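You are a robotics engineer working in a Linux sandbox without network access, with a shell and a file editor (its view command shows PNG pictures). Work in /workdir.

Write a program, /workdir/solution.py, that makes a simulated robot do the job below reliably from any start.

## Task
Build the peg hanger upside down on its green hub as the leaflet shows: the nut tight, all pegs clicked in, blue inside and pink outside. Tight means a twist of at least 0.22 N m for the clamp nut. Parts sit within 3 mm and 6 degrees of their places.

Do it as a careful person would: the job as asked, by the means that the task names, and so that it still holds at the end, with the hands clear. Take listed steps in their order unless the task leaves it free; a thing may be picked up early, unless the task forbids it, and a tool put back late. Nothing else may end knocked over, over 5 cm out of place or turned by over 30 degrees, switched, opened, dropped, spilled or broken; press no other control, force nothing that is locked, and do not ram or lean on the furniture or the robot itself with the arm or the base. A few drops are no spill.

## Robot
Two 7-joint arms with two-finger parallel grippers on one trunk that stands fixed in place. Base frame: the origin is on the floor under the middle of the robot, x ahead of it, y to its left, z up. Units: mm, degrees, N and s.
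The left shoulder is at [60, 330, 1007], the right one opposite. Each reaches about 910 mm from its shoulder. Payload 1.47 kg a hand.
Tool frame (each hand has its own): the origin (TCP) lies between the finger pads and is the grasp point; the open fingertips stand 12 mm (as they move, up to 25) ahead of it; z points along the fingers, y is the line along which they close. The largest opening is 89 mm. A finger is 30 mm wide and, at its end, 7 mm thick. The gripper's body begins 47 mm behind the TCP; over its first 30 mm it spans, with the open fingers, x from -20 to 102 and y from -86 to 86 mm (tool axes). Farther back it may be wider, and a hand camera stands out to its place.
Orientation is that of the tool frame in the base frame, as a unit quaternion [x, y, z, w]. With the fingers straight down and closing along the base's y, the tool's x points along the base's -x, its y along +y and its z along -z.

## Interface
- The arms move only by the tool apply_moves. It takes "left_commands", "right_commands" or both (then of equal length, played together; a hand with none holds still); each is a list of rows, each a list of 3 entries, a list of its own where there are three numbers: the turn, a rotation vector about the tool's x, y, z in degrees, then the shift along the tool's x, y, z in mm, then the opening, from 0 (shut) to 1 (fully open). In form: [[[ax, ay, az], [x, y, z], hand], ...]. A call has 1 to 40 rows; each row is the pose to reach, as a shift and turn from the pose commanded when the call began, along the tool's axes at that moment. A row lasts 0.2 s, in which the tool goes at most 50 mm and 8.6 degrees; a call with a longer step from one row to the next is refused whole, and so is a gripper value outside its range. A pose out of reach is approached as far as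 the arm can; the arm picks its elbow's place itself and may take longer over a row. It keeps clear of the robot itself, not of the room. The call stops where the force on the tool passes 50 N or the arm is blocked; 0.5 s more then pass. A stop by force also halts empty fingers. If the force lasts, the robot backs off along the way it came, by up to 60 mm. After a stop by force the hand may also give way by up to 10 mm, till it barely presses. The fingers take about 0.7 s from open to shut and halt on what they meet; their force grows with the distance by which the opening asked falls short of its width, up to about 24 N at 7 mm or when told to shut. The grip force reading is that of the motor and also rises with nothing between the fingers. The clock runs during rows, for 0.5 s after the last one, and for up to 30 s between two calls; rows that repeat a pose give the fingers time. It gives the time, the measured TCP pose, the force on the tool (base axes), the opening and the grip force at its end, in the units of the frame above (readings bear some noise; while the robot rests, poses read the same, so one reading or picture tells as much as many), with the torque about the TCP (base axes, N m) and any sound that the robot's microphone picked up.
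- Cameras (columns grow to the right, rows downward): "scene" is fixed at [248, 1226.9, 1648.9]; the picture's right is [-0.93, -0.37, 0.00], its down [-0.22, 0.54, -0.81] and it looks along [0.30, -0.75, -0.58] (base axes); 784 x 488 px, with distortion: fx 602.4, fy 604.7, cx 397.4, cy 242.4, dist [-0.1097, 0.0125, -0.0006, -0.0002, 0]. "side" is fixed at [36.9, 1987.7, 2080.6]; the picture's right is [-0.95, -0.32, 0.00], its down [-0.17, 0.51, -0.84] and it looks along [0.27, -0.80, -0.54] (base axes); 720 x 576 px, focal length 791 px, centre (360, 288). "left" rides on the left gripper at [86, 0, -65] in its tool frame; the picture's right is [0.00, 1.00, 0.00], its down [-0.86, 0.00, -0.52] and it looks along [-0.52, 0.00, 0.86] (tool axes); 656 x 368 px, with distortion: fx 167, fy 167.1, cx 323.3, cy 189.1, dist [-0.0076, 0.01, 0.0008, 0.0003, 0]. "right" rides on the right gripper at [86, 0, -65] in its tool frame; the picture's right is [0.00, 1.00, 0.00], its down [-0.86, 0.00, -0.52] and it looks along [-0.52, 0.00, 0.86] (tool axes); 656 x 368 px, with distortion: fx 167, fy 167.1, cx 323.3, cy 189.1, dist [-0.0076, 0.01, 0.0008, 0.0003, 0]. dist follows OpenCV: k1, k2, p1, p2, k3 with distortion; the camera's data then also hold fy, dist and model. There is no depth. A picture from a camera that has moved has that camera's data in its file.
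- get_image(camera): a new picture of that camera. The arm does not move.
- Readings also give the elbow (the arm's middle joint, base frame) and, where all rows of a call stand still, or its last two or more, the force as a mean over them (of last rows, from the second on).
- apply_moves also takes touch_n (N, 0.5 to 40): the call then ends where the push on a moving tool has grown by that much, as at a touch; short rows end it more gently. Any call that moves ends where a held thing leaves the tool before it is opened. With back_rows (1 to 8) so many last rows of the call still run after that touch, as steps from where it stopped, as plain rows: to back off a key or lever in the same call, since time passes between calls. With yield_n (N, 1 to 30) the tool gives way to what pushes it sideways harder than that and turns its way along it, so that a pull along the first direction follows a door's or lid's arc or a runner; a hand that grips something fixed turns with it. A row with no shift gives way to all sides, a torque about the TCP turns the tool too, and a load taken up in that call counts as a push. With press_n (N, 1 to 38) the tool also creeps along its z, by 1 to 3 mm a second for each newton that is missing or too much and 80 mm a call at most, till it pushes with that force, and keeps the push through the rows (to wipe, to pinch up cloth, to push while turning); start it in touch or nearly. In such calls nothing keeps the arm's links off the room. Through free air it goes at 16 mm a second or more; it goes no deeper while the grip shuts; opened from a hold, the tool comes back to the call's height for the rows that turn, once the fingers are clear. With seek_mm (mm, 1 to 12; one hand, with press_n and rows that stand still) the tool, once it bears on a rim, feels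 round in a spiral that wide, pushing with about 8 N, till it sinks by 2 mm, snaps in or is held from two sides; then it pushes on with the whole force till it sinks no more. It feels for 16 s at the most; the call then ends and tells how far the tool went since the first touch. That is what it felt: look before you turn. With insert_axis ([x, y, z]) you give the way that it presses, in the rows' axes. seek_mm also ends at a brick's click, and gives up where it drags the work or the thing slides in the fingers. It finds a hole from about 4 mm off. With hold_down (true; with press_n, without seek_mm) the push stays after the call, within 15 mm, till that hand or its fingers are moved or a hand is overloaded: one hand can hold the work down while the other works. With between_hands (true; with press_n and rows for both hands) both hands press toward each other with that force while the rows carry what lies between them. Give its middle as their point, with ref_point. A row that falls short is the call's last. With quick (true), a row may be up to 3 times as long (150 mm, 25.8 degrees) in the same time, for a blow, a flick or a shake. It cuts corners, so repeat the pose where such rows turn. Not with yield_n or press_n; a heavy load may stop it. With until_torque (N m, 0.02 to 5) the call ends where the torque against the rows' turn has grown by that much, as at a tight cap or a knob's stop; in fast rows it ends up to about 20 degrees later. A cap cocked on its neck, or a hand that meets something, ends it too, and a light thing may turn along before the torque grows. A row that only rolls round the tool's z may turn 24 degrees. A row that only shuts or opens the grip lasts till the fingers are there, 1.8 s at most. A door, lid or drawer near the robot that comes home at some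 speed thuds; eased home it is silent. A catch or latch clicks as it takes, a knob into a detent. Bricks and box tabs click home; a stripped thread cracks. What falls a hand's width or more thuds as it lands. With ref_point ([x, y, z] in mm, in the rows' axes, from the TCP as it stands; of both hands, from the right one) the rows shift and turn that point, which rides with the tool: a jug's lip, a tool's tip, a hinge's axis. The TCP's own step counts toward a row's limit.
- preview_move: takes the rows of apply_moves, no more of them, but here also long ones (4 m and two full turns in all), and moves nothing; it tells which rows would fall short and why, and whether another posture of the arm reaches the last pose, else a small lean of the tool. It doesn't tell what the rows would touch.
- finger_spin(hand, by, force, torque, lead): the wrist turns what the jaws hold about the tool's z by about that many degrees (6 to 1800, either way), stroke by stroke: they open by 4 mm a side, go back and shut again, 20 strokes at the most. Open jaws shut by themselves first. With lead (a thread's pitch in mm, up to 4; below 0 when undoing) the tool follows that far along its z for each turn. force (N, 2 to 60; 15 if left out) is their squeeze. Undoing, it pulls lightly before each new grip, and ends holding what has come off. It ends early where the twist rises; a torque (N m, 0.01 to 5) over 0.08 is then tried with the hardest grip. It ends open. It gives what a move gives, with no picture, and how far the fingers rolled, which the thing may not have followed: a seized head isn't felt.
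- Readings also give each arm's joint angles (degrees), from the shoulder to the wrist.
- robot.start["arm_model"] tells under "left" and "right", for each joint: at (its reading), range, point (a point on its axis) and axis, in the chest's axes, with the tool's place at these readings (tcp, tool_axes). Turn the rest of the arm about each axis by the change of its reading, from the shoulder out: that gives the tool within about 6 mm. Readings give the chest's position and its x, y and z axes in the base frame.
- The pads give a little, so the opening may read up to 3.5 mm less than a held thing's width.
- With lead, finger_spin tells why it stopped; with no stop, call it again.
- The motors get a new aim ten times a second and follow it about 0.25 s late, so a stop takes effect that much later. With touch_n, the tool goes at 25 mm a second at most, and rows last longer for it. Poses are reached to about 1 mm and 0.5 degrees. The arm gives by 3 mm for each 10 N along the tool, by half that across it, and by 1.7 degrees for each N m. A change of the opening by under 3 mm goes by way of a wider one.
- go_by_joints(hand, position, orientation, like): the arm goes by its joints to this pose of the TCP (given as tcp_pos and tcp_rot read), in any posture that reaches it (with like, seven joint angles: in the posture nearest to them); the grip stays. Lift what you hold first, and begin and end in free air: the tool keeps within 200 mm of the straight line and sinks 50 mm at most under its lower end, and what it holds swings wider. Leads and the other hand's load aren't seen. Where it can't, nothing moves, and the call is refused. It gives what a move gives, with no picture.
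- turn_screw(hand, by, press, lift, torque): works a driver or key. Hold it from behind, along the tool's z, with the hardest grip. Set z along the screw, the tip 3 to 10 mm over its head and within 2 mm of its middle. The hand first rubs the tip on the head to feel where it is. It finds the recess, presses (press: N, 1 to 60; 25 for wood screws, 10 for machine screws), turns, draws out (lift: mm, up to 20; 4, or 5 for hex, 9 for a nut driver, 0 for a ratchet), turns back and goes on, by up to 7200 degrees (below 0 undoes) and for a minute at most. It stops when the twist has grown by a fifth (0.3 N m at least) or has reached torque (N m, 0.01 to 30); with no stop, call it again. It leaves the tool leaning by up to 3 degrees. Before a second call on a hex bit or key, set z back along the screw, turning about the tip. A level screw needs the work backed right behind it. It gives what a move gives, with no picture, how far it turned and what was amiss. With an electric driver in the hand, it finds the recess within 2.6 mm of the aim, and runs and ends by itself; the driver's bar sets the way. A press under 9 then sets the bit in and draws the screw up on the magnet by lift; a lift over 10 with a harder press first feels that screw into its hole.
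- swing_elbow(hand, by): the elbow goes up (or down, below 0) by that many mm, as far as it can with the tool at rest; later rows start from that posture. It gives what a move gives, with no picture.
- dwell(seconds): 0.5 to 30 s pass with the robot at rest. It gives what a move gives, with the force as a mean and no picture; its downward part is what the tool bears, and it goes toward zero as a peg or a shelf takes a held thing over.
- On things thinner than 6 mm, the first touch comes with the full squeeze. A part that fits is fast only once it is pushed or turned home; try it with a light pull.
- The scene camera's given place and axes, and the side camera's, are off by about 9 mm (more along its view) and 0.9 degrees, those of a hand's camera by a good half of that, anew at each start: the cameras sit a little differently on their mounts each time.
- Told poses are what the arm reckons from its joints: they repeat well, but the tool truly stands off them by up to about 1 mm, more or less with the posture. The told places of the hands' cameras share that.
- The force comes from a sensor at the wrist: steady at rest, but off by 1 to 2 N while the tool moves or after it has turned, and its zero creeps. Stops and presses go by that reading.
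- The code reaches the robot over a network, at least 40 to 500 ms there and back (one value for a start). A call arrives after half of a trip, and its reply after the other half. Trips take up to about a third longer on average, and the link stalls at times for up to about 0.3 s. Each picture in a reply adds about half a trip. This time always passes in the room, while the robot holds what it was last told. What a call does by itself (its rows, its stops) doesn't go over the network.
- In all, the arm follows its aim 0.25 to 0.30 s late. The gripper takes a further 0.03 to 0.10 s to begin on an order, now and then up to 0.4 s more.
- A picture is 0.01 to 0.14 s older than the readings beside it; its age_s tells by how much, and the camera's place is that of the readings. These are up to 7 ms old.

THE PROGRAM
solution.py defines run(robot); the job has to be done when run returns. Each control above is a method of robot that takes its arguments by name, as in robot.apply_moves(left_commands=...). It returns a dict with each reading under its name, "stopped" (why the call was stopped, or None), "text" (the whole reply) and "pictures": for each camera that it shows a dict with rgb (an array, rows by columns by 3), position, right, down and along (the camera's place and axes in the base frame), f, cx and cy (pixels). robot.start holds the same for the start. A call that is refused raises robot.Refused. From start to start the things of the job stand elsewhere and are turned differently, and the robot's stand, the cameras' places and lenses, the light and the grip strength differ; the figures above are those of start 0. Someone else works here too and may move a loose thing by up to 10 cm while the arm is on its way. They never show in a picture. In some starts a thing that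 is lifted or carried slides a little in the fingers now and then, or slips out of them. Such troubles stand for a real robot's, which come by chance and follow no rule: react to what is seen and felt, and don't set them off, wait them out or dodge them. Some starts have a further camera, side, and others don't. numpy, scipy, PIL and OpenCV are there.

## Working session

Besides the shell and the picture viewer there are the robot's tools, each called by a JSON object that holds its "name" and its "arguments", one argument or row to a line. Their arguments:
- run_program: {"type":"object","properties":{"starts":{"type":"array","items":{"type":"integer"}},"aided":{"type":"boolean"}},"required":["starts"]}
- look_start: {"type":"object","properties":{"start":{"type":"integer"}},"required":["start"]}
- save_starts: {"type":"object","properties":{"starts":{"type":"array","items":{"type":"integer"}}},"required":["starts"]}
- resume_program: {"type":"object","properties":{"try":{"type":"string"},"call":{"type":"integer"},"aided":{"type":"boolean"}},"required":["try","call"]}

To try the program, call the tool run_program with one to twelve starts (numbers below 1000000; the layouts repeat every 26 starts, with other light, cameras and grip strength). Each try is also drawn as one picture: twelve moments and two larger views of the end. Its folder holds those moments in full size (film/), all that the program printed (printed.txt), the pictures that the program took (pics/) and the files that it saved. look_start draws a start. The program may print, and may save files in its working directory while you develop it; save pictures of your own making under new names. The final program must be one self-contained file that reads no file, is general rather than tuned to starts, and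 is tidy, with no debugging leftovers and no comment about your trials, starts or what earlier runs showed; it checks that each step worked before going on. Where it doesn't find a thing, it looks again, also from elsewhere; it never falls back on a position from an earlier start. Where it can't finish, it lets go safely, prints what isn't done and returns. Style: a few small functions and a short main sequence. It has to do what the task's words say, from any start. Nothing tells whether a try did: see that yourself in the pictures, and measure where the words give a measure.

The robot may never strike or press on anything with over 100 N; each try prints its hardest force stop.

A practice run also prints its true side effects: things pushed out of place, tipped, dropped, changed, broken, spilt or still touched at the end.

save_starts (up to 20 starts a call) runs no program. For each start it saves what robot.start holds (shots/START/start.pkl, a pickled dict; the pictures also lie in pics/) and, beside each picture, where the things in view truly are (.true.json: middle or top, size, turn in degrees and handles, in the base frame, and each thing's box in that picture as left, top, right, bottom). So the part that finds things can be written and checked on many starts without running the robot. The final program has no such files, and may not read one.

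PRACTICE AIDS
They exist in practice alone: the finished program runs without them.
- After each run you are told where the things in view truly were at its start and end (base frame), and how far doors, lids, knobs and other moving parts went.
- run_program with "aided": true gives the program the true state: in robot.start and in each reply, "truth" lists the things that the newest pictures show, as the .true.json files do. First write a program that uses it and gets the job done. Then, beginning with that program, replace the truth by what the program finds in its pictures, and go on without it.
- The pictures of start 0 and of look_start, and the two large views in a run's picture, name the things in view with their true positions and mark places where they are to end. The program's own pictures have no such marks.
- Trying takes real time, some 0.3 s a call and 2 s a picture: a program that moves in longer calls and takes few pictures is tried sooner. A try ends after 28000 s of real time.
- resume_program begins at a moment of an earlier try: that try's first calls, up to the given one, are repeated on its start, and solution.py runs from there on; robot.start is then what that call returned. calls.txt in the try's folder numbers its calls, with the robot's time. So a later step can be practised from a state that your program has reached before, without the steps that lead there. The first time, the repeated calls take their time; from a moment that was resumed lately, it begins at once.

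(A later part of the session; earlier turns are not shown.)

```bash
cd /workdir && cat src/g_plan.py src/h_steps.py
```

```text
# ---------------------------------------------------------------- planning

class Hold:
    """How a part is held that rests in a certain way.

    A grip is a cost and a frame on the part that lies back mm ahead of the TCP. A slant is a cost, a swivel,
    a roll and an opening: the hand comes down turned by so much, and the closing fingers turn the part into
    the grip. The hand takes a last look from hover mm over a pick, and goes straight for clear mm over a goal.
    """

    def __init__(self, rest, grips, slants, width, spread, back=FINGERTIP, hover=28, clear=25):
        self.costs, self.frames = (np.array(column) for column in zip(*sorted(grips, key=lambda grip: grip[0])))
        self.grips, self.slants, self.back, self.rest = self.frames @ shift(z=-back), sorted(slants), back, rest
        self.width, self.opening, self.hover, self.clear, self.spread = width, self.slants[0][3], hover, clear, spread

    def up(self, pose):
        return pose[:3, :3] @ self.rest[2, :3]

    def picks(self, pose, swivel, roll, opening):
        frames = pose @ self.frames
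        frames[:, :3, :3] = turn(self.up(pose), swivel)[:3, :3] @ frames[:, :3, :3]
        return shift(*self.up(pose) * (opening / 2 + 4) * sine(roll)) @ frames @ turn(X, roll) @ shift(z=-self.back)


def both_ways(*angles):
    return sorted({sign * angle for angle in angles for sign in (1, -1)})


def lengthwise(rest, stations, width):
    """The hold of a long part that lies on the table; stations are costs and places along it, from its middle."""
    grips = [(cost + abs(tilt) / 8 + 2 * (side == 0), inv(rest) @ shift(x, 0, 2.5 + 15 * sine(tilt)) @ pointing(side, tilt))
             for cost, x in stations for side in (0, 180) for tilt in both_ways(0, 12, 24, 36) + [48, 58]]
    slants = [(abs(swivel) / 4 + abs(roll) / 2, swivel, roll, {0: 28, 15: 36, 30: 48, 45: 64}[abs(swivel)])
              for swivel in both_ways(0, 15, 30, 45) for roll in both_ways(0, 5, 10)]
    return Hold(rest, grips, slants, width, (4, 3, 0, 0, 0, 2))


def nut_hold(rest, height, width):
    grips = [(tilt / 4, inv(rest) @ shift(z=height + 15 * sine(tilt)) @ pointing(0, tilt)) for tilt in range(0, 51, 10)]
    slants = [(abs(swivel) / 90, swivel, 0, width + 13) for swivel in range(-180, 180, 15)]
    return Hold(rest, grips, slants, width, (4, 4, 0, 0, 0, 0), hover=32, clear=17)


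def peg_holds(upright, *others):
    grips = [(abs(z - 54) / 5 + abs(tilt) / 8, shift(z=z) @ pointing(side, tilt))
             for z in (47, 54, 62, 72) for side in (0, 180) for tilt in both_ways(0, 8, 16, 24, 32) + [40, 48]]
    slants = [(abs(swivel) / 4, swivel, 0, 26 + abs(swivel) // 5) for swivel in both_ways(0, 15, 30)]
    stations = [(0, -22), (1, -14), (5, -29), (30, -2), (30, 12), (30, 26), (32, 38)]
    return [Hold(upright, grips, slants, 12, (0.25, 1, 0, 0, 0, 0), back=0, hover=60, clear=55)] + [
        lengthwise(rest, stations, width) for rest, width in zip(others, (13, 13, 17, 17))]


# One hold for each way of resting. Only an upright one sets a part in its place; from the others it changes hands.
HOLDS = {"arm": [lengthwise(RESTS["arm"][0], [(abs(x - 52) / 20 + max(x - 102, 0) / 4, x - 66.5) for x in range(2, 143, 10)], 18)] +
                [lengthwise(rest, [(abs(abs(x) - 45) / 10, x) for x in range(-65, 66, 10)], width)
                 for rest, width in zip(RESTS["arm"][1:], (13, 13, 18))],
         "nut": [nut_hold(RESTS["nut"][0], 6.5, 33), nut_hold(RESTS["nut"][1], 12, 72)],
         **{colour: peg_holds(*RESTS[colour]) for colour in SOCKETS}}
RISE, HAND_OVER, SET_ASIDE = 80, 20, 40
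EXITS = [(np.zeros(2), 0)] + [(way * ring(heading)[:2], yaw) for yaw in (0, 25, -25, 50, -50)
                              for way in range(20, 121, 20) for heading in range(0, 360, 30)]

# A goal is a place on a host part: its pose in the host's frame, and the (cost, yaw) turns that it allows.
Goal = namedtuple("Goal", "host offset turns")
Pick = namedtuple("Pick", "cost hand part hold grip opening route")


def way_out(hand, part, lifted, grip, body, tops, floor):
    """The hand's route from just over a pick to free air; a part that lies under the jig is drawn out sideways."""
    shape, tip = SHAPES[part.kind][::3], shift(*apply(lifted, FINGERTIP * Z))
    for way, yaw in EXITS:
        out = shift(*way) @ about(tip, turn(Z, yaw)) @ lifted
        if tops.room(out @ inv(grip), shape) > 0:
            line = lifted @ screw(np.linspace(0, unscrew(inv(lifted) @ out), 14))
            if not way.any() or (floor.room(line[3:] @ inv(grip), shape) > 0 and all(tops.room(pose, body) > 1.5 for pose in line[::-1])
                                 and hand.reaches(line, RISE - 15).all()):
                return [lifted, out, shift(z=RISE - 15) @ out]


def pick_options(bench, part, skipped=None):
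    """The cheapest way to take a part up, for each hand and grip that has one."""
    hold, tops, floor, found = HOLDS[part.kind][part.rest()], bench.heights(part, skipped), bench.heights(part, skipped, under=45), {}
    up = hold.up(part.pose)
    descent = np.array([shift(*up * way) for way in np.linspace(0, hold.hover, 1 if up[2] > 0.999 else 4)])
    for hand, (cost, swivel, roll, opening) in itertools.product(bench.hands, hold.slants):
        todo = np.array([i for i in range(len(hold.grips)) if (hand, i) not in found], int)
        if len(hold.grips) - len(todo) > 40:
            continue
        picks = hold.picks(part.pose, swivel, roll, opening)
        for i in todo[hand.reaches(picks[todo], RISE)]:
            if tops.room(descent @ picks[i], gripper(opening)) < 1:
                continue
            if swivel and part.kind == "arm":
                swept = about(shift(*place(part.pose @ hold.frames[i])), turn(up, np.linspace(0, swivel, 7))) @ part.pose
                if floor.room(swept, SHAPES["arm"]) < -1:
                    continue
            route = way_out(hand, part, shift(*15 * up) @ picks[i], hold.grips[i], gripper(opening), tops, floor)
            if route:
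                found[hand, i] = Pick(cost + hold.costs[i], hand, part, hold, hold.grips[i], opening, np.array([picks[i], *route]))
    return found


def place_options(bench, name, goal, skipped=None):
    """The cheapest turn of a goal, as (cost, offset), for each hand and grip that can put a part there."""
    hold, tops, found = HOLDS[name][0], bench.heights(skipped), {}
    usable = np.arange(1 if name == "nut" else len(hold.grips))
    for hand, (cost, yaw) in itertools.product(bench.hands, sorted(goal.turns)):
        todo = np.array([i for i in usable if (hand, i) not in found], int)
        tools = goal.host.pose @ goal.offset @ turn(Z, yaw) @ hold.grips
        for i in todo[hand.reaches(tools[todo], hold.clear)]:
            if tops.room(tools[i], gripper(hold.opening)) > -2:
                found[hand, i] = cost, goal.offset @ turn(Z, yaw)
    return found


def cheapest(picks, places):
    """The cheapest (cost, pick, offset) that takes a part to a goal; offset is None if it has to be set aside first."""
    ways, takers = [(pick.cost + SET_ASIDE, pick, None) for pick in picks.values()], {hand: way for (hand, _), way in places.items()}
    for key, pick in picks.items():
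        if pick.part.rest():
            ways += [(pick.cost + HAND_OVER, pick, way[1]) for hand, way in takers.items() if hand is not pick.hand and pick.cost < 30]
        elif key in places:
            ways.append((pick.cost + places[key][0], pick, places[key][1]))
    return min(ways, key=lambda way: way[0], default=(1000, None, None))


def next_move(bench, name, goals):
    """Shares the goals out among the loose parts, and gives the pick, the goal and the offset to begin with."""
    parts = bench.loose(name)
    places = [place_options(bench, name, goal) for goal in goals]
    ways = [[cheapest(picks, options) for options in places] for picks in (pick_options(bench, part) for part in parts)]
    costs = np.reshape([[way[0] for way in row] for row in ways], (len(parts), len(goals)))
    pairs = [(i, j) for i, j in zip(*linear_sum_assignment(costs ** 1.5)) if ways[i][j][1]]
    if not pairs:
        raise Trouble(f"no {NAMES[name]} is found within reach")
    i, j = min(pairs, key=lambda pair: apart(parts[pair[0]].pose @ MIDDLES[name], bench.hub.pose) if name == "arm" else -costs[pair])
    return ways[i][j][1], goals[j], ways[i][j][2]


def resting_places(bench, hand):
    """Stacks of poses at which the held part could rest: empty holes of the rack for an upright peg, else the table."""
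    if hand.hold is HOLDS[hand.held.kind][0] and hand.held.kind in SOCKETS:
        return [hole @ turn(Z, both_ways(0, 30, 150) + [180]) for hole in bench.holes
                if all(apart(hole, part.pose) > 10 for part in bench.parts if part is not hand.held)]
    spots = plane(place(bench.hub.pose)[:2], (200, 500), bench.table, 40).reshape(-1, 3)
    spots = spots[bench.from_edge(spots) > np.ptp(SHAPES[hand.held.kind], axis=0).max() / 2 + 30]
    return [shift(*spot) @ turn(Z, np.arange(0, 360, 20)) @ hand.hold.rest
            for spot in sorted(spots, key=lambda spot: spot[0] + 0.5 * abs(spot[1] - hand.pose[1, 3] / 2))]


def free_spot(bench, hand, goals):
    """A pose at which the held part can be put down, and best be taken on to one of the goals."""
    part, tops = hand.held, bench.heights(hand.held)
    margin, lift = (20, 2) if hand.hold.back else (0, STEM + 1)
    around = np.array([shift(*margin * ring(heading)[:2], lift) for heading in range(0, 360, 60)])
    places, found = [place_options(bench, part.kind, goal, part) for goal in goals], []
    for poses in resting_places(bench, hand):
        for pose in poses[hand.reaches(poses @ hand.grip, RISE)]:
            if (tops.room(around @ pose, SHAPES[part.kind]) > 0
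                    and tops.room(shift(z=1 - lift) @ around @ pose @ hand.grip, gripper(hand.hold.opening)) > 0):
                picks = pick_options(bench, Part(part.kind, pose), part)
                found.append((min((cheapest(picks, options)[0] for options in places), default=0), pose))
                break
        if found and (found[-1][0] % HAND_OVER < 5 and found[-1][0] < SET_ASIDE or len(found) > 20):
            break
    return min(found, key=lambda way: way[0], default=(0, None))[1]


def meeting_place(bench, giver, taker, grip):
    """A pose of the held part in free air at which the hands come to it from either side, as much from above as can be."""
    tops, across = bench.heights(giver.held), np.eye(4)
    across[:3, :3] = Rotation.align_vectors([giver.side * Y], [grip[:3, 2] - giver.grip[:3, 2]])[0].as_matrix()
    turns = turn(Z, [0, 25, -25])[:, None] @ turn(Y, np.arange(0, 360, 20)) @ across @ shift(*-place(grip + giver.grip) / 2)
    turns = sorted(turns.reshape(-1, 4, 4), key=lambda pose: (pose @ (grip + giver.grip))[2, 2].round(1))[:30]
    for z, x, y in itertools.product((120, 200, 270), (430, 500, 570), (0, 120, -120, 240, -240)):
        poses = shift(x, y, bench.table + z) @ turns
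        for hand, tool in ((giver, giver.grip), (taker, grip)):
            poses = poses[hand.reaches(poses @ tool) & hand.reaches(poses @ tool @ shift(z=-120))]
        for pose in poses:
            if tops.room(pose @ giver.grip, giver.body()) > 30 and tops.room(pose @ grip, gripper(50)) > 30:
                return pose


def taking_over(bench, giver, goal):
    """The cheapest pick by which the other hand can take the held part on to a goal, and the goal's offset for it."""
    part, hold = giver.held, HOLDS[giver.held.kind][0]
    others, body = KDTree(apply(giver.grip, gripper(round(giver.width) + 12))), gripper(hold.opening)
    places = place_options(bench, part.kind, goal, part)
    for (taker, i), (_, offset) in sorted(places.items(), key=lambda way: way[1][0] + hold.costs[way[0][1]]):
        descent = np.array([shift(z=way) for way in (0, hold.hover / 2, hold.hover)]) @ hold.grips[i]
        if taker is not giver and all((others.query(apply(tool, body), distance_upper_bound=30)[0] > 4.5 - 0.08 * np.minimum(body[:, 2], 0)).all()
                                      for tool in descent):
            pose = meeting_place(bench, giver, taker, hold.grips[i])
            if pose is not None:
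                return Pick(0, taker, part, hold, hold.grips[i], hold.opening, pose @ descent), offset
    raise Trouble(f"the other hand can't take the {part.name} over")


# ---------------------------------------------------------------- steps

TIGHT, PITCH, HUB_PLAY = 0.3, 1.25, 1.0


def close_on(pick, seen):
    """Comes down on a part that was just seen and shuts the fingers on it; gives the pick's route, moved with the part."""
    hand, part, hold = pick.hand, pick.part, pick.hold
    route, part.pose = seen @ inv(part.pose) @ pick.route, seen
    hand.move(shift(*hold.up(seen) * (hold.hover - 8)) @ route[0], route[0], step=4, touch_n=5)
    if np.linalg.norm(place(hand.pose) - place(route[0])) > 4:
        raise Trouble("the fingers met something on their way down")
    hand.move(opening=0)
    if abs(hand.width - hold.width) > (6 if part.kind in SOCKETS else 3.5):
        hand.move(opening=min(max(pick.opening, hand.width + 10), 89))
        raise Trouble(f"the fingers didn't get hold of the {part.name}")
    hand.held, hand.hold, hand.grip = part, hold, pick.grip @ screw(unscrew(inv(route[0]) @ hand.pose) * [1, 0, 1, 0, 1, 0])
    return route


def take(bench, pick):
    """Takes a last look at a part, grasps it and lifts it into free air."""
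    hand, part, hold = pick.hand, pick.part, pick.hold
    hover = shift(*hold.up(part.pose) * hold.hover) @ pick.route[0]
    bench.travel(hand, shift(z=RISE - hold.hover) @ hover, hover, opening=pick.opening)
    seen, met = best_fit([bench.hide(hand.picture(), part)], [part.pose], (SOLIDS if part.rest() else PIECES)[part.kind],
                         hold.spread, part.pose @ inv(hold.rest))
    note("last look", part.kind, unscrew(inv(part.pose) @ seen), met, part=seen, kind=part.kind)
    if not is_there(part, met):
        raise Trouble(f"the {part.name} isn't where it was")
    route = close_on(pick, seen)
    if part.kind in SOCKETS and part.rest():
        # The width tells better than a picture whether a peg lies flat or on its edge.
        hand.hold = min(HOLDS[part.kind][1:], key=lambda other: (abs(other.width - hand.width), other is not hold))
        hand.grip = inv(hand.hold.rest) @ hold.rest @ hand.grip
    if hand.move(*route[1:], step=10):
        raise Trouble(f"the {part.name} caught on something")


def let_go(hand):
    hand.held = None
    hand.move(opening=hand.hold.opening)
    hand.move(shift(z=hand.hold.clear) @ hand.pose, step=15)


def hand_over(bench, giver, goal):
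    """Passes the held part to the other hand, which takes it upright; gives that hand and the goal's offset for it."""
    pick, offset = taking_over(bench, giver, goal)
    taker, part, meeting = pick.hand, pick.part, pick.route[0] @ inv(pick.grip)
    bench.travel(giver, meeting @ giver.grip)
    bench.swing(taker, pick.route[-1] @ shift(z=-90))
    taker.move(pick.route[-1] @ shift(z=-90), pick.route[-1], opening=pick.opening, step=15)
    pictures = [hand.picture().without(apply(other.pose, gripper(round(other.width)))) for hand, other in ((giver, taker), (taker, giver))]
    guesses = [part.pose] + [about(giver.pose @ shift(z=18), turn(axis, dip)) @ part.pose for axis in (X, Y) for dip in (5, -5)]
    seen, met = best_fit(pictures, guesses, ALL_PIECES[part.kind], (2, 2, 2, 3, 3, 3), giver.pose @ shift(z=18))
    note("in air", unscrew(inv(part.pose) @ seen), met, "taker", place(pick.grip), pick.grip[:3, 2], "giver", place(giver.grip), giver.grip[:3, 2], part=seen, kind=part.kind)
    part.pose = meeting
    try:
        close_on(pick, seen)
        giver.held = None
        giver.move(opening=min(giver.width + 12, 89))
    finally:
        free = taker if giver.held else giver
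        free.move(free.pose @ shift(z=-120), step=15)
    return taker, offset


def check_grip(bench, hand, picture):
    """Measures anew how an arm that is held upright sits between the pads."""
    part, pads = hand.held, hand.pose @ shift(z=15)
    if hand.hold is HOLDS["arm"][0]:
        guesses = [part.pose @ shift(way) for way in (0, -6, 6)] + list(about(pads, turn(Y, both_ways(5, 10, 15))) @ part.pose)
        seen, met = best_fit([bench.hide(picture, part)], guesses, PIECES["arm"], (3, 1, 1, 0, 1, 1), pads)
        note("in hand", unscrew(inv(pads) @ seen @ inv(part.pose) @ pads), met, part=seen, kind="arm")
        if met[1:].max() > 0.3:
            hand.grip, part.pose = inv(seen) @ hand.pose, seen
    else:
        note("in hand", part.kind, part=part.pose, kind=part.kind)


def sight(bench, hand, tool, target):
    """The nearest pose over the tool's goal from which the camera sees past the fingers to a target."""
    def lean(points):
        return bearing((points - place(CAMERA))[..., [2, 0]] * [1, -1])

    tops, body = bench.heights(hand.held), hand.body()
    for up, back in sorted(itertools.product((25, 40, 55, 90), range(0, 61, 10)), key=sum):
        poses = np.array([shift(*-way * ring(bearing(tool[:3, 0]))[:2], up) @ tool for way in (back, 0)])
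        if (lean(apply(inv(poses[0]), target)) < lean(body[body[:, 2] > -46]).min() - 5
                and hand.reaches(poses).all() and tops.room(poses, body) > 3):
            return poses
    return [shift(z=hand.hold.clear) @ tool] * 2


def aim_at_hub(bench, hand, goal, offset):
    """Brings the held part just over its goal and measures both; gives the tool's pose that would seat it."""
    tool = goal.host.pose @ offset @ hand.grip
    bench.travel(hand, shift(z=hand.hold.clear) @ tool, shift(z=min(hand.hold.clear, 20)) @ tool)
    picture = hand.picture()
    check_grip(bench, hand, picture)
    hub, met = measure([bench.hide(picture, goal.host)], goal.host.pose, PIECES["hub"], (0.7, 0.7, 0, 0, 0, 0))
    note("host", unscrew(inv(goal.host.pose) @ hub), met)
    return hub @ offset @ hand.grip


def aim_at_socket(bench, hand, goal, offset):
    """Measures a socket from close by and brings the held peg over it; gives the tool's pose that would seat it."""
    socket = goal.host.pose @ goal.offset
    look, above = sight(bench, hand, goal.host.pose @ offset @ hand.grip, apply(socket, STEM * Z))
    bench.travel(hand, look)
    picture = hand.picture()
    check_grip(bench, hand, picture)
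    seen, met = best_fit([bench.hide(picture, goal.host)], [socket @ shift(y=way) for way in (0, 3, -3, 6, -6)], PIECES["socket"], (2, 2, 0, 0, 0, 0))
    note("socket", unscrew(inv(socket) @ seen), met, place(look) - place(goal.host.pose @ offset @ hand.grip))
    if met[0] > 0.5:
        goal.host.pose = seen @ inv(goal.offset)
    tool = goal.host.pose @ offset @ hand.grip
    hand.move(above, shift(z=15) @ tool, step=10)
    return tool


def over(hand, tool):
    return hand.pose[2, 3] - tool[2, 3]


def seat_arm(bench, hand, goal, offset):
    """Lowers the arm's root hole onto its pin."""
    tool = aim_at_hub(bench, hand, goal, offset)
    hand.move(shift(z=14) @ tool, shift(z=-1) @ tool, step=2, touch_n=3)
    if over(hand, tool) > 2.5:
        hand.press(3, seek_mm=3)
    if over(hand, tool) > 2.5:
        return False
    hand.move(tool, step=1)
    return True


def seat_nut(bench, hand, goal, offset):
    """Sets the nut on the stud and screws it down till it is tight."""
    tool = aim_at_hub(bench, hand, goal, offset)
    hand.move(shift(z=14) @ tool, tool, step=2, touch_n=3)
    if over(hand, tool) > 10.5:
        hand.press(3, seek_mm=3)
    if over(hand, tool) > 10.5:
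        return False
    nut, hand.held, way, stopped = hand.held, None, over(hand, tool), None
    while way > -8 and not stopped:
        if hand.width > hand.hold.width + 8:
            hand.move(shift(*place(tool) + max(way, 1) * Z - place(hand.pose)) @ hand.pose, opening=hand.width, step=2, touch_n=3)
        reply = hand.robot.finger_spin(hand=hand.name, by=720, force=20, torque=TIGHT, lead=PITCH)
        stopped, way = hand.read(reply), way - PITCH * reply["fingers rolled"] / 360
    if way > 3 or "rose to the torque" not in hand.text:
        raise Trouble("the nut doesn't come down tight")
    hand.held = nut
    return True


def seat_peg(bench, hand, goal, offset):
    """Pushes the peg into its socket till it clicks."""
    tool, hand.sound = aim_at_socket(bench, hand, goal, offset), None
    hand.move(shift(z=11) @ tool, shift(z=-5) @ tool, step=1, touch_n=5)
    if hand.sound != "snap" and over(hand, tool) > 4:
        hand.press(4, seek_mm=4)
    for force in (7, 12):
        if hand.sound != "snap" and over(hand, tool) < 4:
            hand.press(force, rest=5)
    return hand.sound == "snap"


SEAT = {"arm": seat_arm, "nut": seat_nut, "blue": seat_peg, "pink": seat_peg}


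def set_aside(bench, hand, goals=()):
    """Puts the held part down, an upright peg into the rack, where it can be taken with a better grip."""
    part, spot = hand.held, free_spot(bench, hand, goals)
    if spot is None:
        raise Trouble(f"there is no room to put the {part.name} down")
    bench.travel(hand, shift(z=RISE) @ spot @ hand.grip, shift(z=20) @ spot @ hand.grip)
    check_grip(bench, hand, hand.picture())
    tool = spot @ hand.grip
    hand.move(shift(z=13) @ tool, shift(z=-6) @ tool, step=2, touch_n=3)
    if not hand.hold.back and over(hand, tool) > 4:
        hand.press(3, seek_mm=5)
    part.pose = spot
    let_go(hand)


def sits(bench, part, pictures):
    """Measures a mounted part, which may have turned a little with the hub; tells whether it is in its place."""
    if part.kind == "nut":
        return from_above(pictures, apply(part.pose, place(SPOKES @ shift(28, 0, 4))), "green").mean() > 0.4
    guesses = about(bench.hub.pose, turn(Z, [0, 2.5, -2.5])) @ part.pose
    spread = (1, 1, 1, 0, 0, 1) if part.kind == "arm" else (1, 1, 0, 0, 0, 0)
    seen, met = best_fit([bench.hide(picture, part) for picture in pictures], guesses, PIECES[part.kind], spread)
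    note("sits", part.kind, len(pictures), unscrew(inv(part.pose) @ seen), met, part=seen, kind=part.kind)
    if not is_there(part, met) or seen[2, 3] > part.pose[2, 3] + 3.5 or apart(seen, part.pose) > (4 if part.kind == "arm" else 9):
        return False
    part.pose = shift(z=part.pose[2, 3] - seen[2, 3]) @ seen
    return True


def inspect(bench, parts):
    """Looks at mounted parts from several sides; those that aren't in their places count as loose again."""
    for views in CHECK_VIEWS:
        hand = min(bench.hands, key=lambda hand: apart(hand.pose, bench.hub.pose))
        pictures = [bench.view(hand, place(bench.hub.pose), *view) for view in views]
        parts = [part for part in parts if not sits(bench, part, pictures)]
        if not parts:
            return
    for part in parts:
        part.mounted = False
    raise Trouble(f"a {parts[0].name} isn't in its place")


def deliver(bench, hand, goal, offset):
    """Seats the held part at its goal, lets go and looks whether it sits there; a peg that pops out counts as loose."""
    part, hand.sound = hand.held, None
    for _ in range(3):
        if SEAT[part.kind](bench, hand, goal, offset):
            part.pose = goal.host.pose @ offset
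            let_go(hand)
            part.mounted = hand.sound != "pop"
            return sits(bench, part, [hand.picture()]) or inspect(bench, [part])
        hand.move(shift(z=20) @ hand.pose, step=10)
    raise Trouble(f"the {part.name} doesn't go into its place")


def empty_hands(bench):
    for hand in bench.hands:
        if hand.held:
            try:
                set_aside(bench, hand)
            except Trouble as trouble:
                print(f"While putting a part down: {trouble}.")


def move_on(bench, name, goals):
    """Takes one part to one of the goals, or at least to where it is easier to take."""
    pick, goal, offset = next_move(bench, name, goals)
    note("PLAN", name, pick=pick, goal=None if offset is None else goal.host.pose @ offset)
    hand = pick.hand
    take(bench, pick)
    if offset is None:
        return set_aside(bench, hand, goals)
    if pick.hold is not HOLDS[name][0]:
        hand, offset = hand_over(bench, hand, goal)
    deliver(bench, hand, goal, offset)


def mount(bench, name, goals):
    """Fills all the goals with loose parts of one kind; gives up after some tries in a row that fill none."""
    history = []
    while len(history) < 30:
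        mounted = [part for part in bench.parts if part.mounted and part.kind == name]
        vacant = [goal for goal in goals if all(apart(part.pose, goal.host.pose @ goal.offset) > 20 for part in mounted)]
        history.append(len(vacant))
        if history[-7:] == [len(vacant)] * 7:
            break
        try:
            if not vacant:
                return inspect(bench, mounted)
            move_on(bench, name, vacant)
        except Trouble as trouble:
            print(f"Looking again: {trouble}.")
            note("TROUBLE", trouble)
            empty_hands(bench)
            bench.survey()
            note("survey", parts=bench.parts)
    raise Trouble(f"a {NAMES[name]} couldn't be fitted")


def straighten(bench, arm, pin):
    """Takes an arm to either end of the hub's play in the jig and back to the middle, which leaves it straight."""
    hold, options = HOLDS["arm"][0], place_options(bench, "arm", pin, arm)
    if not options:
        raise Trouble("an arm can't be reached to set it straight")
    hand, i = min(options, key=lambda key: hold.costs[key[1]] + abs(hold.frames[key[1], 0, 3] - 102) / 2)
    hand.hold, tool = hold, bench.hub.pose @ pin.offset @ hold.grips[i]
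    note("straighten", hand.name, place(hold.frames[i]), tool[:3, 2])
    bench.travel(hand, shift(z=hold.clear) @ tool, opening=44)
    if not hand.move(tool, step=4, touch_n=5):
        hand.move(opening=0)
        hand.move(*about(bench.hub.pose, turn(Z, [HUB_PLAY, -HUB_PLAY, 0])) @ tool, step=1, rest=2)
        arm.pose = bench.hub.pose @ pin.offset
    let_go(hand)


def align(bench, arms, pins):
    """Sets straight the arms that the nut has dragged askew."""
    pairs = [(arm, min(pins, key=lambda pin: arm.off(bench.hub.pose @ pin.offset))) for arm in arms]
    for _ in range(3):
        inspect(bench, arms)
        skewed = [(arm, pin) for arm, pin in pairs if arm.off(bench.hub.pose @ pin.offset) > 1.8]
        note("skew", np.array([arm.off(bench.hub.pose @ pin.offset) for arm, pin in pairs]))
        if not skewed:
            return
        for arm, pin in skewed:
            straighten(bench, arm, pin)


def build(bench):
    bench.survey(bench.find_hub())
    note("survey", unscrew(bench.hub.pose), [hand.mount for hand in bench.hands], parts=bench.parts)
    pins = [Goal(bench.hub, spoke @ shift(PIN_RADIUS), [(0, 0)]) for spoke in SPOKES]
    mount(bench, "arm", pins)
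    arms = [part for part in bench.parts if part.mounted]
    mount(bench, "nut", [Goal(bench.hub, shift(z=ARM_TOP), [(abs(yaw) / 90, yaw) for yaw in range(-180, 180, 15)])])
    align(bench, arms, pins)
    turns = [(abs(yaw) / 3, yaw + side) for yaw in both_ways(0, 20, 45, 70) for side in (0, 180)]
    for colour, along in SOCKETS.items():
        mount(bench, colour, [Goal(arm, shift(along, 0, BOSS_TOP - STEM), turns) for arm in arms])


def run(robot):
    bench = Bench(robot)
    try:
        build(bench)
        print("The peg hanger is built.")
    except (Trouble, robot.Refused) as trouble:
        missing = {name: count - sum(part.mounted and part.kind == name for part in bench.parts) for name, count in COUNTS.items()}
        print(f"Stopped: {trouble}. Not fitted:", ", ".join(f"{count} x {NAMES[name]}" for name, count in missing.items() if count))
        empty_hands(bench)
    bench.park(*bench.hands)
```

```bash
cd /workdir && cat tmp/spy.py tmp/exp.py tmp/drop.py mkstate.py rep.py t45.py t52.py build.sh tmp/sub.py; ls runs | tr '\n' ' '
```

```text
import pickle, time as _time, traceback
np.set_printoptions(suppress=True, precision=1, linewidth=200)
class Spy:
    """dev only: logs every call"""
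    KNOWN = ('t:', 'left_', 'right_', 'chest', 'left joints', 'right joints')
    def __init__(s, robot):
        s.robot, s.start, s.n, s.out, s.pics, s.Refused = robot, robot.start, 0, open('trace.txt', 'w'), [], robot.Refused
        s.clock = _time.process_time(); s.truth = None; s.states = []; s.last = robot.start
    def note(s, *a): print('   #', *a, file=s.out, flush=True)
    def __getattr__(s, name):
        def call(**k):
            cpu = _time.process_time() - s.clock
            hand = k.get('hand') or k.get('camera') or ('left' if 'left_commands' in k else 'right')
            rows = k.get(hand + '_commands')
            opts = {a: np.round(b, 2).tolist() for a, b in k.items() if a not in ('hand', 'camera', 'orientation', 'like', 'insert_axis', 'position') and 'commands' not in a}
            try: r = getattr(s.robot, name)(**k)
            except Exception as e:
                print('REFUSED', name, hand, k.get('position'), opts, e, file=s.out, flush=True); raise
            s.n += 1
            if name == 'get_image':
                s.truth = r.get('truth')
                s.pics.append(dict(n=s.n, hand=hand, pic=r['pictures'][hand], truth=r.get('truth'), state=_state()))
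                print(s.n, 'pic', hand, len(s.pics) - 1, f'cpu {cpu:.1f}' if cpu > 1 else '', file=s.out, flush=True)
            else:
                extra = [l.split('; the commanded')[0].replace('the force on the tool changed by as much as was asked', 'TOUCH')[:200] for l in r['text'].split('\n') if not l.startswith(s.KNOWN)]
                if name == 'go_by_joints':
                    dj = np.array(r[hand + '_joint angles']) - k['like']
                    if abs(dj).max() > 4: extra.append(f'JOINTS {dj.round().tolist()}')
                print(s.n, r.get('t'), name[:5], hand[0], f'{len(rows)}r' if rows else '', opts or '', r.get(hand + '_tcp_pos'), 'F', r.get(hand + '_ft_force'), 'w', r.get(hand + '_grip_width'), extra or '', f'cpu {cpu:.1f}' if cpu > 1 else '', file=s.out, flush=True)
            s.clock = _time.process_time()
            return r
        return call
BENCH = []
_init = Bench.__init__
def _init2(s, robot): _init(s, robot); BENCH.append(s)
Bench.__init__ = _init2
def _state():
    if not BENCH: return None
    b = BENCH[0]
    return dict(hub=b.hub and b.hub.pose, table=b.table, parts=[(p.kind, p.pose.copy(), p.mounted) for p in b.parts],
                hands=[dict(pose=h.pose, width=h.width, mount=h.mount, balance=h.balance, grip=h.grip, held=b.parts.index(h.held) if h.held in b.parts else None) for h in b.hands])
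def _err(pose, kind):
    if not SPY.truth: return ''
    name, c = {'arm': ('hanger arm', (66.5, 0, 7)), 'nut': ('clamp nut', (0, 0, 11))}.get(kind, ('swivel peg', (0, 0, 40.3)))
    c = apply(pose, c); th = [t for t in SPY.truth if t['name'] == name]
    if not th: return 'no truth'
    t = min(th, key=lambda t: np.linalg.norm(c - t['centre']))
    return f"ERR {c - t['centre']} yaw {(bearing(pose[:3, 0]) - t.get('yaw', 0) + 180) % 360 - 180:.1f} tilt {t.get('tilt')}"
def note(*a, part=None, kind=None, pick=None, goal=None, parts=None):
    a = [np.round(x, 2).tolist() if isinstance(x, np.ndarray) else x for x in a]
    if part is not None: a.append(_err(part, kind))
    if pick is not None:
        k = pick.hold; g = k.rest @ pick.grip; f = pick.grip @ shift(z=k.back); a += ['rest', pick.part.rest(), 'cost', round(pick.cost)]
        a += [pick.hand.name, 'at', place(pick.part.pose), 'grip', place(f), 'tilt', round(np.degrees(np.arcsin(g[0, 2]))), 'side', int(g[0, 0] < 0) * 180, 'slant', unscrew(pick.route[0] @ inv(pick.part.pose @ pick.grip))[3:], 'exit', place(pick.route[2]) - place(pick.route[1]), 'goal', None if goal is None else np.r_[place(goal), bearing(goal[:3, 0])]]
    if parts is not None: a += ['\n     ' + '; '.join(f"{p.kind} {p.middle()[:2].round().astype(int).tolist()}" for p in parts if not p.mounted)]
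    SPY.note(*a)
def final_check():
    b = BENCH[0]
    if not SPY.truth or not b.hub: return
    hand = b.hands[1]
    b.view(hand, place(b.hub.pose), 0, 330, 0); T = SPY.truth; b.park(hand)
    hub = [t for t in T if "hub" in t["name"]]; c = np.array(hub[0]["centre"] if hub else place(b.hub.pose)); yaw = hub[0]["yaw"] + 90 if hub else 0
    rel = lambda t: np.array(t["centre"]) - c
    ang = lambda t: round((bearing(rel(t)) + 36) % 72 - 36, 1)
    pegs = [t for t in T if "peg" in t["name"] and abs(t["centre"][2] - 839.5) < 1.1]
    print("END hub", yaw if hub else None, "arms", sum("arm" in t["name"] and t["centre"][2] == 801 for t in T), "nut", [t["centre"][2] for t in T if "nut" in t["name"]], "pegs", len(pegs), "outer", [float(ang(t)) for t in pegs if np.hypot(*rel(t)[:2]) > 130], "tilt", max([t["tilt"] for t in pegs], default=0))
_run = run
def run(robot):
    global SPY
    SPY = Spy(robot)
    try:
        _run(SPY)
        final_check()
    except Exception: SPY.note(traceback.format_exc()); raise
    finally:
        if BENCH: pickle.dump(dict(fixed=BENCH[0].fixed.astype(np.float32), tall=getattr(BENCH[0], 'tall', None), outline=BENCH[0].outline), open('fixed.pkl', 'wb'))
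        pickle.dump(SPY.pics, open('pics.pkl', 'wb'))

def peg_truth(hand):
    hand.picture()
    return [(t["centre"], t["tilt"], t["yaw"]) for t in SPY.truth if "peg" in t["name"] and t["centre"][2] < 740]

def build(bench):
    restore(bench)
    bench.survey()
    note("survey", parts=bench.parts)
    for mode, rel, force in (("press", 0, 3), ("press", 90, 3), ("hook", 90, 0), ("press", 45, 6)):
        peg = [p for p in bench.parts if p.rest()][0]
        axis, tops = bearing(peg.pose[:3, 2]), bench.heights(peg)
        ways = []
        for hand, yaw, tilt in itertools.product(bench.hands, [axis + rel, axis + rel + 180, axis - rel, axis - rel + 180], (55, 45)):
            c = peg.middle() + (6 * Z if mode == "press" else -4 * Z + 22 * ring(yaw))
            tool = shift(*c) @ pointing(yaw, tilt) @ shift(15, 0, -24)
            end = shift(*-40 * ring(yaw)) @ tool
            if hand.reaches([tool, end], RISE).all() and tops.room([tool, end], gripper(0)) > 1 and bench.from_edge(c - 40 * ring(yaw)) > 60:
                ways.append((np.linalg.norm(c - 40 * ring(yaw) - [400, -170, 727]), hand, tool, end, yaw, tilt))
        if not ways:
            note("no way", mode, rel); continue
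        _, hand, tool, end, yaw, tilt = min(ways, key=lambda w: w[0])
        bench.travel(hand, shift(z=RISE) @ tool, shift(z=20) @ tool, opening=1e-3)
        note("RAKE", mode, rel, force, "yaw", yaw, "tilt", tilt, peg_truth(hand))
        if mode == "press":
            hand.move(shift(z=8) @ tool, shift(z=-6) @ tool, step=2, touch_n=2)
            hand.move(shift(*-40 * ring(yaw)) @ hand.pose, step=4, press_n=force, insert_axis=(-hand.pose[2, :3]).tolist())
        else:
            hand.move(tool, step=2, touch_n=2)
            hand.move(end, step=4, touch_n=12)
        hand.move(shift(z=30) @ hand.pose)
        note("AFTER", peg_truth(hand))
        bench.parts.remove(peg)
        bench.find_strays([bench.view(hand, peg.middle(), y, 260, -20) for y in (-90, 0, 90)], peg.kind)
    arms = [part for part in bench.parts if part.mounted and part.kind == "arm"]
    turns = [(abs(yaw) / 3, yaw + side) for yaw in both_ways(0, 20, 45, 70) for side in (0, 180)]
    done = [p for p in bench.parts if p.mounted and p.kind == "blue"]
    goals = [Goal(arm, shift(73, 0, BOSS_TOP - STEM), turns) for arm in arms]
    move_on(bench, "blue", [g for g in goals if all(apart(p.pose, g.host.pose @ g.offset) > 20 for p in done)])

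def _truth(bench):
    return SPY.robot.get_image(camera="scene")["truth"] + SPY.robot.get_image(camera="left")["truth"] + SPY.robot.get_image(camera="right")["truth"]

def drop_somewhere(bench, hand, goal_tool, rng):
    """dev only: lets the held part fall at a random point of its way"""
    part = hand.held
    if rng.random() < 0.3:
        hand.move(shift(z=-rng.uniform(0, 55)) @ hand.pose)
        where, hand.held = "lift", None
        hand.move(shift(z=20) @ hand.pose, opening=hand.width + 25, step=10)
    else:
        tops = bench.heights(part)
        for height in min(hand.pose[2, 3], goal_tool[2, 3]) + np.arange(0, 400, 15):
            start = hand.raised(hand.pose, height)
            way = np.linspace(hand.solve(start, hand.joints)[0][0], hand.solve(hand.raised(goal_tool, height))[0][0], 50)
            if tops.room(hand.forward(way)[0], hand.body()) > 18:
                break
        hand.move(start)
        k = int(rng.integers(1, 42))
        hand.swing(way[k])
        ahead = hand.forward(way[k + 8:k + 9])[0][0]
        where, hand.held = f"swing {k}", None
        hand.move(ahead, opening=hand.width + 25, step=30)
    hand.move(rest=4)
    return where

def build(bench):
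    bench.survey(bench.find_hub())
    rng = np.random.default_rng(int(abs(SPY.start["left_tcp_pos"][0] * 10 + SPY.start["right_tcp_pos"][1] * 1000)))
    turns = [(0, 0), (0, 180)]
    G = {"arm": [Goal(bench.hub, spoke @ shift(PIN_RADIUS), [(0, 0)]) for spoke in SPOKES],
         "nut": [Goal(bench.hub, shift(z=ARM_TOP), [(abs(yaw) / 90, yaw) for yaw in range(-180, 180, 15)])],
         **{c: [Goal(bench.hub, spoke @ shift(PIN_RADIUS + a, 0, 5), turns) for spoke in SPOKES] for c, a in SOCKETS.items()}}
    log = []
    for name, count in (("arm", 4), ("nut", 1), ("blue", 3), ("pink", 3)):
        for _ in range(count):
            try:
                goal = G[name].pop(int(rng.integers(len(G[name]))))
                pick, goal, offset = next_move(bench, name, [goal])
                take(bench, pick)
                hand, part = pick.hand, pick.part
                before = SPY.robot.get_image(camera=hand.name)["truth"] + _truth(bench)
                tool = shift(z=KINDS[name].clear) @ goal.host.pose @ (goal.offset if offset is None else offset) @ hand.grip
                if not hand.reaches(tool)[0]:
                    tool = shift(*(place(tool) + place(hand.pose)) / 2 - place(hand.pose)) @ hand.pose
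                where = drop_somewhere(bench, hand, tool, rng)
                bench.parts.remove(part)
                bench.park(hand)
                new = [t for t in _truth(bench) if all(t["centre"] != o["centre"] for o in before)]
                tname = {"arm": "hanger arm", "nut": "clamp nut"}.get(name, "swivel peg")
                new = [t for t in new if t["name"] == tname]
                if not new:
                    note("DROP", name, where, "not seen"); continue
                t = min(new, key=lambda t: np.linalg.norm(np.array(t["centre"])[:2] - place(part.pose)[:2]))
                c = np.array(t["centre"])
                note("DROP", name, where, (c - place(bench.hub.pose))[:2].round(), "z", c[2], "tilt", t["tilt"], "yaw", t["yaw"], t["foot_top_z"])
                bench.fixed = np.r_[bench.fixed, solid((-50, 50, -50, 50, 0, 0)) + [c[0], c[1], t["foot_top_z"][1]]] if t["foot_top_z"][1] > 800 else bench.fixed
                if c[2] > 700 and (t["tilt"] > 3 or c[2] > {"arm": 728, "nut": 732}.get(name, 770)):
                    near = min(bench.hands, key=lambda h: np.linalg.norm(c - h.shoulder))
                    first = len(SPY.pics)
                    for view in ((-90, 170, 25), (0, 170, 0), (0, 170, 35), (90, 170, 25)):
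                        bench.view(near, c, *view)
                    log.append((name, t, first))
            except Trouble as trouble:
                note("TROUBLE", trouble)
                for hand in bench.hands:
                    hand.held = None
                    hand.move(opening=50)
    first = len(SPY.pics)
    for views in TABLE_VIEWS:
        for hand in bench.hands:
            for x, y, yaw, *view in views:
                bench.view(hand, place(bench.hub.pose) + [x, y * hand.side, -JIG_HEIGHT], yaw * hand.side, *view)
    pickle.dump((log, first), open("drops.pkl", "wb"))
# writes tmp/state.py: restore(bench) from the state of a run at picture i (dev only)
import pickle,sys,numpy as np,zlib,base64
name,i=sys.argv[1],int(sys.argv[2])
P=pickle.load(open(f'runs/{name}/pics.pkl','rb')); F=pickle.load(open(f'runs/{name}/fixed.pkl','rb'))
st=P[i]['state']; fin=P[-1]['state']
blob=base64.b64encode(zlib.compress(pickle.dumps(dict(st=st,fin=fin,F=dict(F,fixed=F['fixed'].astype(np.float16),tall=F['tall'].astype(np.float16)))))).decode()
open('tmp/state.py','w').write(f'''
def restore(bench):
    import pickle, zlib, base64
    d = pickle.loads(zlib.decompress(base64.b64decode("{blob}")))
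    st, fin, F = d["st"], d["fin"], d["F"]
    bench.hub, bench.table, bench.fixed, bench.tall, bench.outline = Part("hub", fin["hub"]), fin["table"], F["fixed"].astype(float), F["tall"].astype(float), ConvexHull(F["outline"][:, 0]).equations if F["outline"].ndim == 3 else F["outline"]
    for kind, pose, mounted in st["parts"]:
        bench.parts.append(Part(kind, pose)); bench.parts[-1].mounted = mounted
    for hand, h in zip(bench.hands, fin["hands"]):
        hand.mount, hand.balance, hand.opening = h["mount"], h["balance"], hand.width
''')
print(P[i]['n'],len(blob))
# replay helper: pictures of a run with the program's state at that moment
from dev import *
load_src(globals(),'a','b','c','d','e','e2','f','g')
def note(*a,**k): pass
load_src(globals(),'h')
from off import overlay as _o
import off,time
class FH: pass
class Run:
    def __init__(s,name):
        s.dir='runs/'+name; s.P=pickle.load(open(s.dir+'/pics.pkl','rb')); s.F=pickle.load(open(s.dir+'/fixed.pkl','rb'))
        s.final=s.P[-1]['state']; f=s.F['fixed']; s.fixed=f
        if name[:3]=='021': n=len(JIG)+len(s.F['tall']); s.fixed=np.r_[f[:n],f[n:][f[n:,2]<760]]
        if s.F['outline'] is not None and s.F['outline'].ndim==3: s.F['outline']=ConvexHull(s.F['outline'][:,0]).equations
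    def at(s,i):
        p=s.P[i]; st=p['state']; k=int(p['hand']=='right'); h=FH(); h.__dict__.update(st['hands'][k]); h.name=p['hand']
        h.balance,h.mount=s.final['hands'][k]['balance'],s.final['hands'][k]['mount']
        b=Bench.__new__(Bench); b.hub=Part('hub',s.final['hub']); b.table=s.final['table']; b.fixed=s.fixed; b.tall=s.F['tall']; b.outline=s.F['outline']; b.parts=[]
        for kind,pose,m in st['parts']: q=Part(kind,pose); q.mounted=m; b.parts.append(q)
        h.held=None if h.held is None else b.parts[h.held]
        return b,h,Picture(p['pic'],h),p['truth']
def overlay(p,items,k=3,box=None,reach=1.2):
    off.PIECES,off.find_edges=PIECES,find_edges
    return _o(p,items,k,box,reach)
# stray search + fit on the drop data
from t41 import *
import rep
CEN={'arm':(66.5,0,7),'nut':(0,0,11)}
def err(pose,k,t):
    c=apply(pose,CEN.get(k,(0,0,40.3))); return f"{(c-t['centre']).round(1)} tilt {np.degrees(np.arccos(pose[2,2])):.0f}/{t['tilt']} yaw {bearing(pose[:3,0]):.0f}/{t['yaw']:.0f}"
def close(r,k,t,i):
    A=[r.at(i+j) for j in range(4)]; b=A[0][0]; c=np.array(t['centre'])+[5,-5,0]
    known=np.concatenate([p.points() for p in b.parts+[b.hub] if COLOURS[p.kind]==COLOURS[k]]+[np.zeros((0,3))])
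    P=[a[2].without(known) for a in A]; h=100 if k=='arm' else 60
    pts=grid(c[0]+np.arange(-h,h,2.5),c[1]+np.arange(-h,h,2.5),b.table+np.arange(0,130,2.5))
    s=carve(P,pts,COLOURS[k])
    return b,A,search(s,pts,k)
if __name__=='__main__':
  ims=[]
  for name,r,k,t,i in drops():
    if k not in sys.argv[1].split(): continue
    t0=time.time(); b,A,(part,sc)=close(r,k,t,i); t1=time.time(); pose=part.pose
    P=[b.hide(a[2],part) for a in A]
    m=measure_stray(P,part,b.table); seen=part.pose
    print(name[5:],i,f"{sc:.2f}",err(seen,k,t),'rest',part.rest(),'snap' if part.free is not seen else '',round(part.off(part.free),1),-np.round(part.fits[:3],1),m,f'{time.time()-t0:.0f}s',flush=True)
    rep.PIECES['x']=ALL_PIECES[k]
    ims.append(np.vstack([overlay(P[j],[(seen,'x')],2,90 if k in SOCKETS else 150) for j in (1,2)])); cv2.putText(ims[-1],f"{name[5:]} {i}",(3,12),0,.4,(255,255,0),1)
  save('tmp/a.png',tile(ims[:32],8 if k in SOCKETS else 6))
from rep import *
import sys
r=Run(sys.argv[1]); ims=[]
for i in map(int,sys.argv[2:]):
    im=np.clip(r.at(i)[2].rgb*1.2,0,255).astype(np.uint8).copy(); cv2.putText(im,str(i),(3,14),0,.5,(255,255,0),1); ims.append(im)
save('tmp/a.png',tile(ims,3 if len(ims)>4 else 2))
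#!/bin/bash
# usage: build.sh parts... -> solution.py
cd /workdir; : > solution.py
for p in "$@"; do if [ -f "$p" ]; then cat "$p" >> solution.py; else cat src/${p}_*.py >> solution.py; fi; done
python -m py_compile solution.py
def sub(path, old, new, end=None):
    s=open(path).read()
    if end is not None:
        i=s.index(old); j=s.index(end,i) if end else len(s); s=s[:i]+new+s[j:]
    else:
        assert s.count(old)==1,(path,old,s.count(old)); s=s.replace(old,new)
    open(path,'w').write(s)
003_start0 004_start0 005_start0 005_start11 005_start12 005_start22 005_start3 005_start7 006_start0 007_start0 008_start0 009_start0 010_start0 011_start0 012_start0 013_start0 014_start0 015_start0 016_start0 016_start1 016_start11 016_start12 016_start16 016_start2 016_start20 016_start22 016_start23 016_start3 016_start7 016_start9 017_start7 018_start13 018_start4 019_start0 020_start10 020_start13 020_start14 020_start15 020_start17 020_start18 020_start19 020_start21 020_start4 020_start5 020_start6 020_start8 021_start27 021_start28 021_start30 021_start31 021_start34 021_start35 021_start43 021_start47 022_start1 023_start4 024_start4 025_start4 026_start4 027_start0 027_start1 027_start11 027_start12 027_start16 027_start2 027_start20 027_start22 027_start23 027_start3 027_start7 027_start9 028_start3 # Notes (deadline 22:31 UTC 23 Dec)
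```

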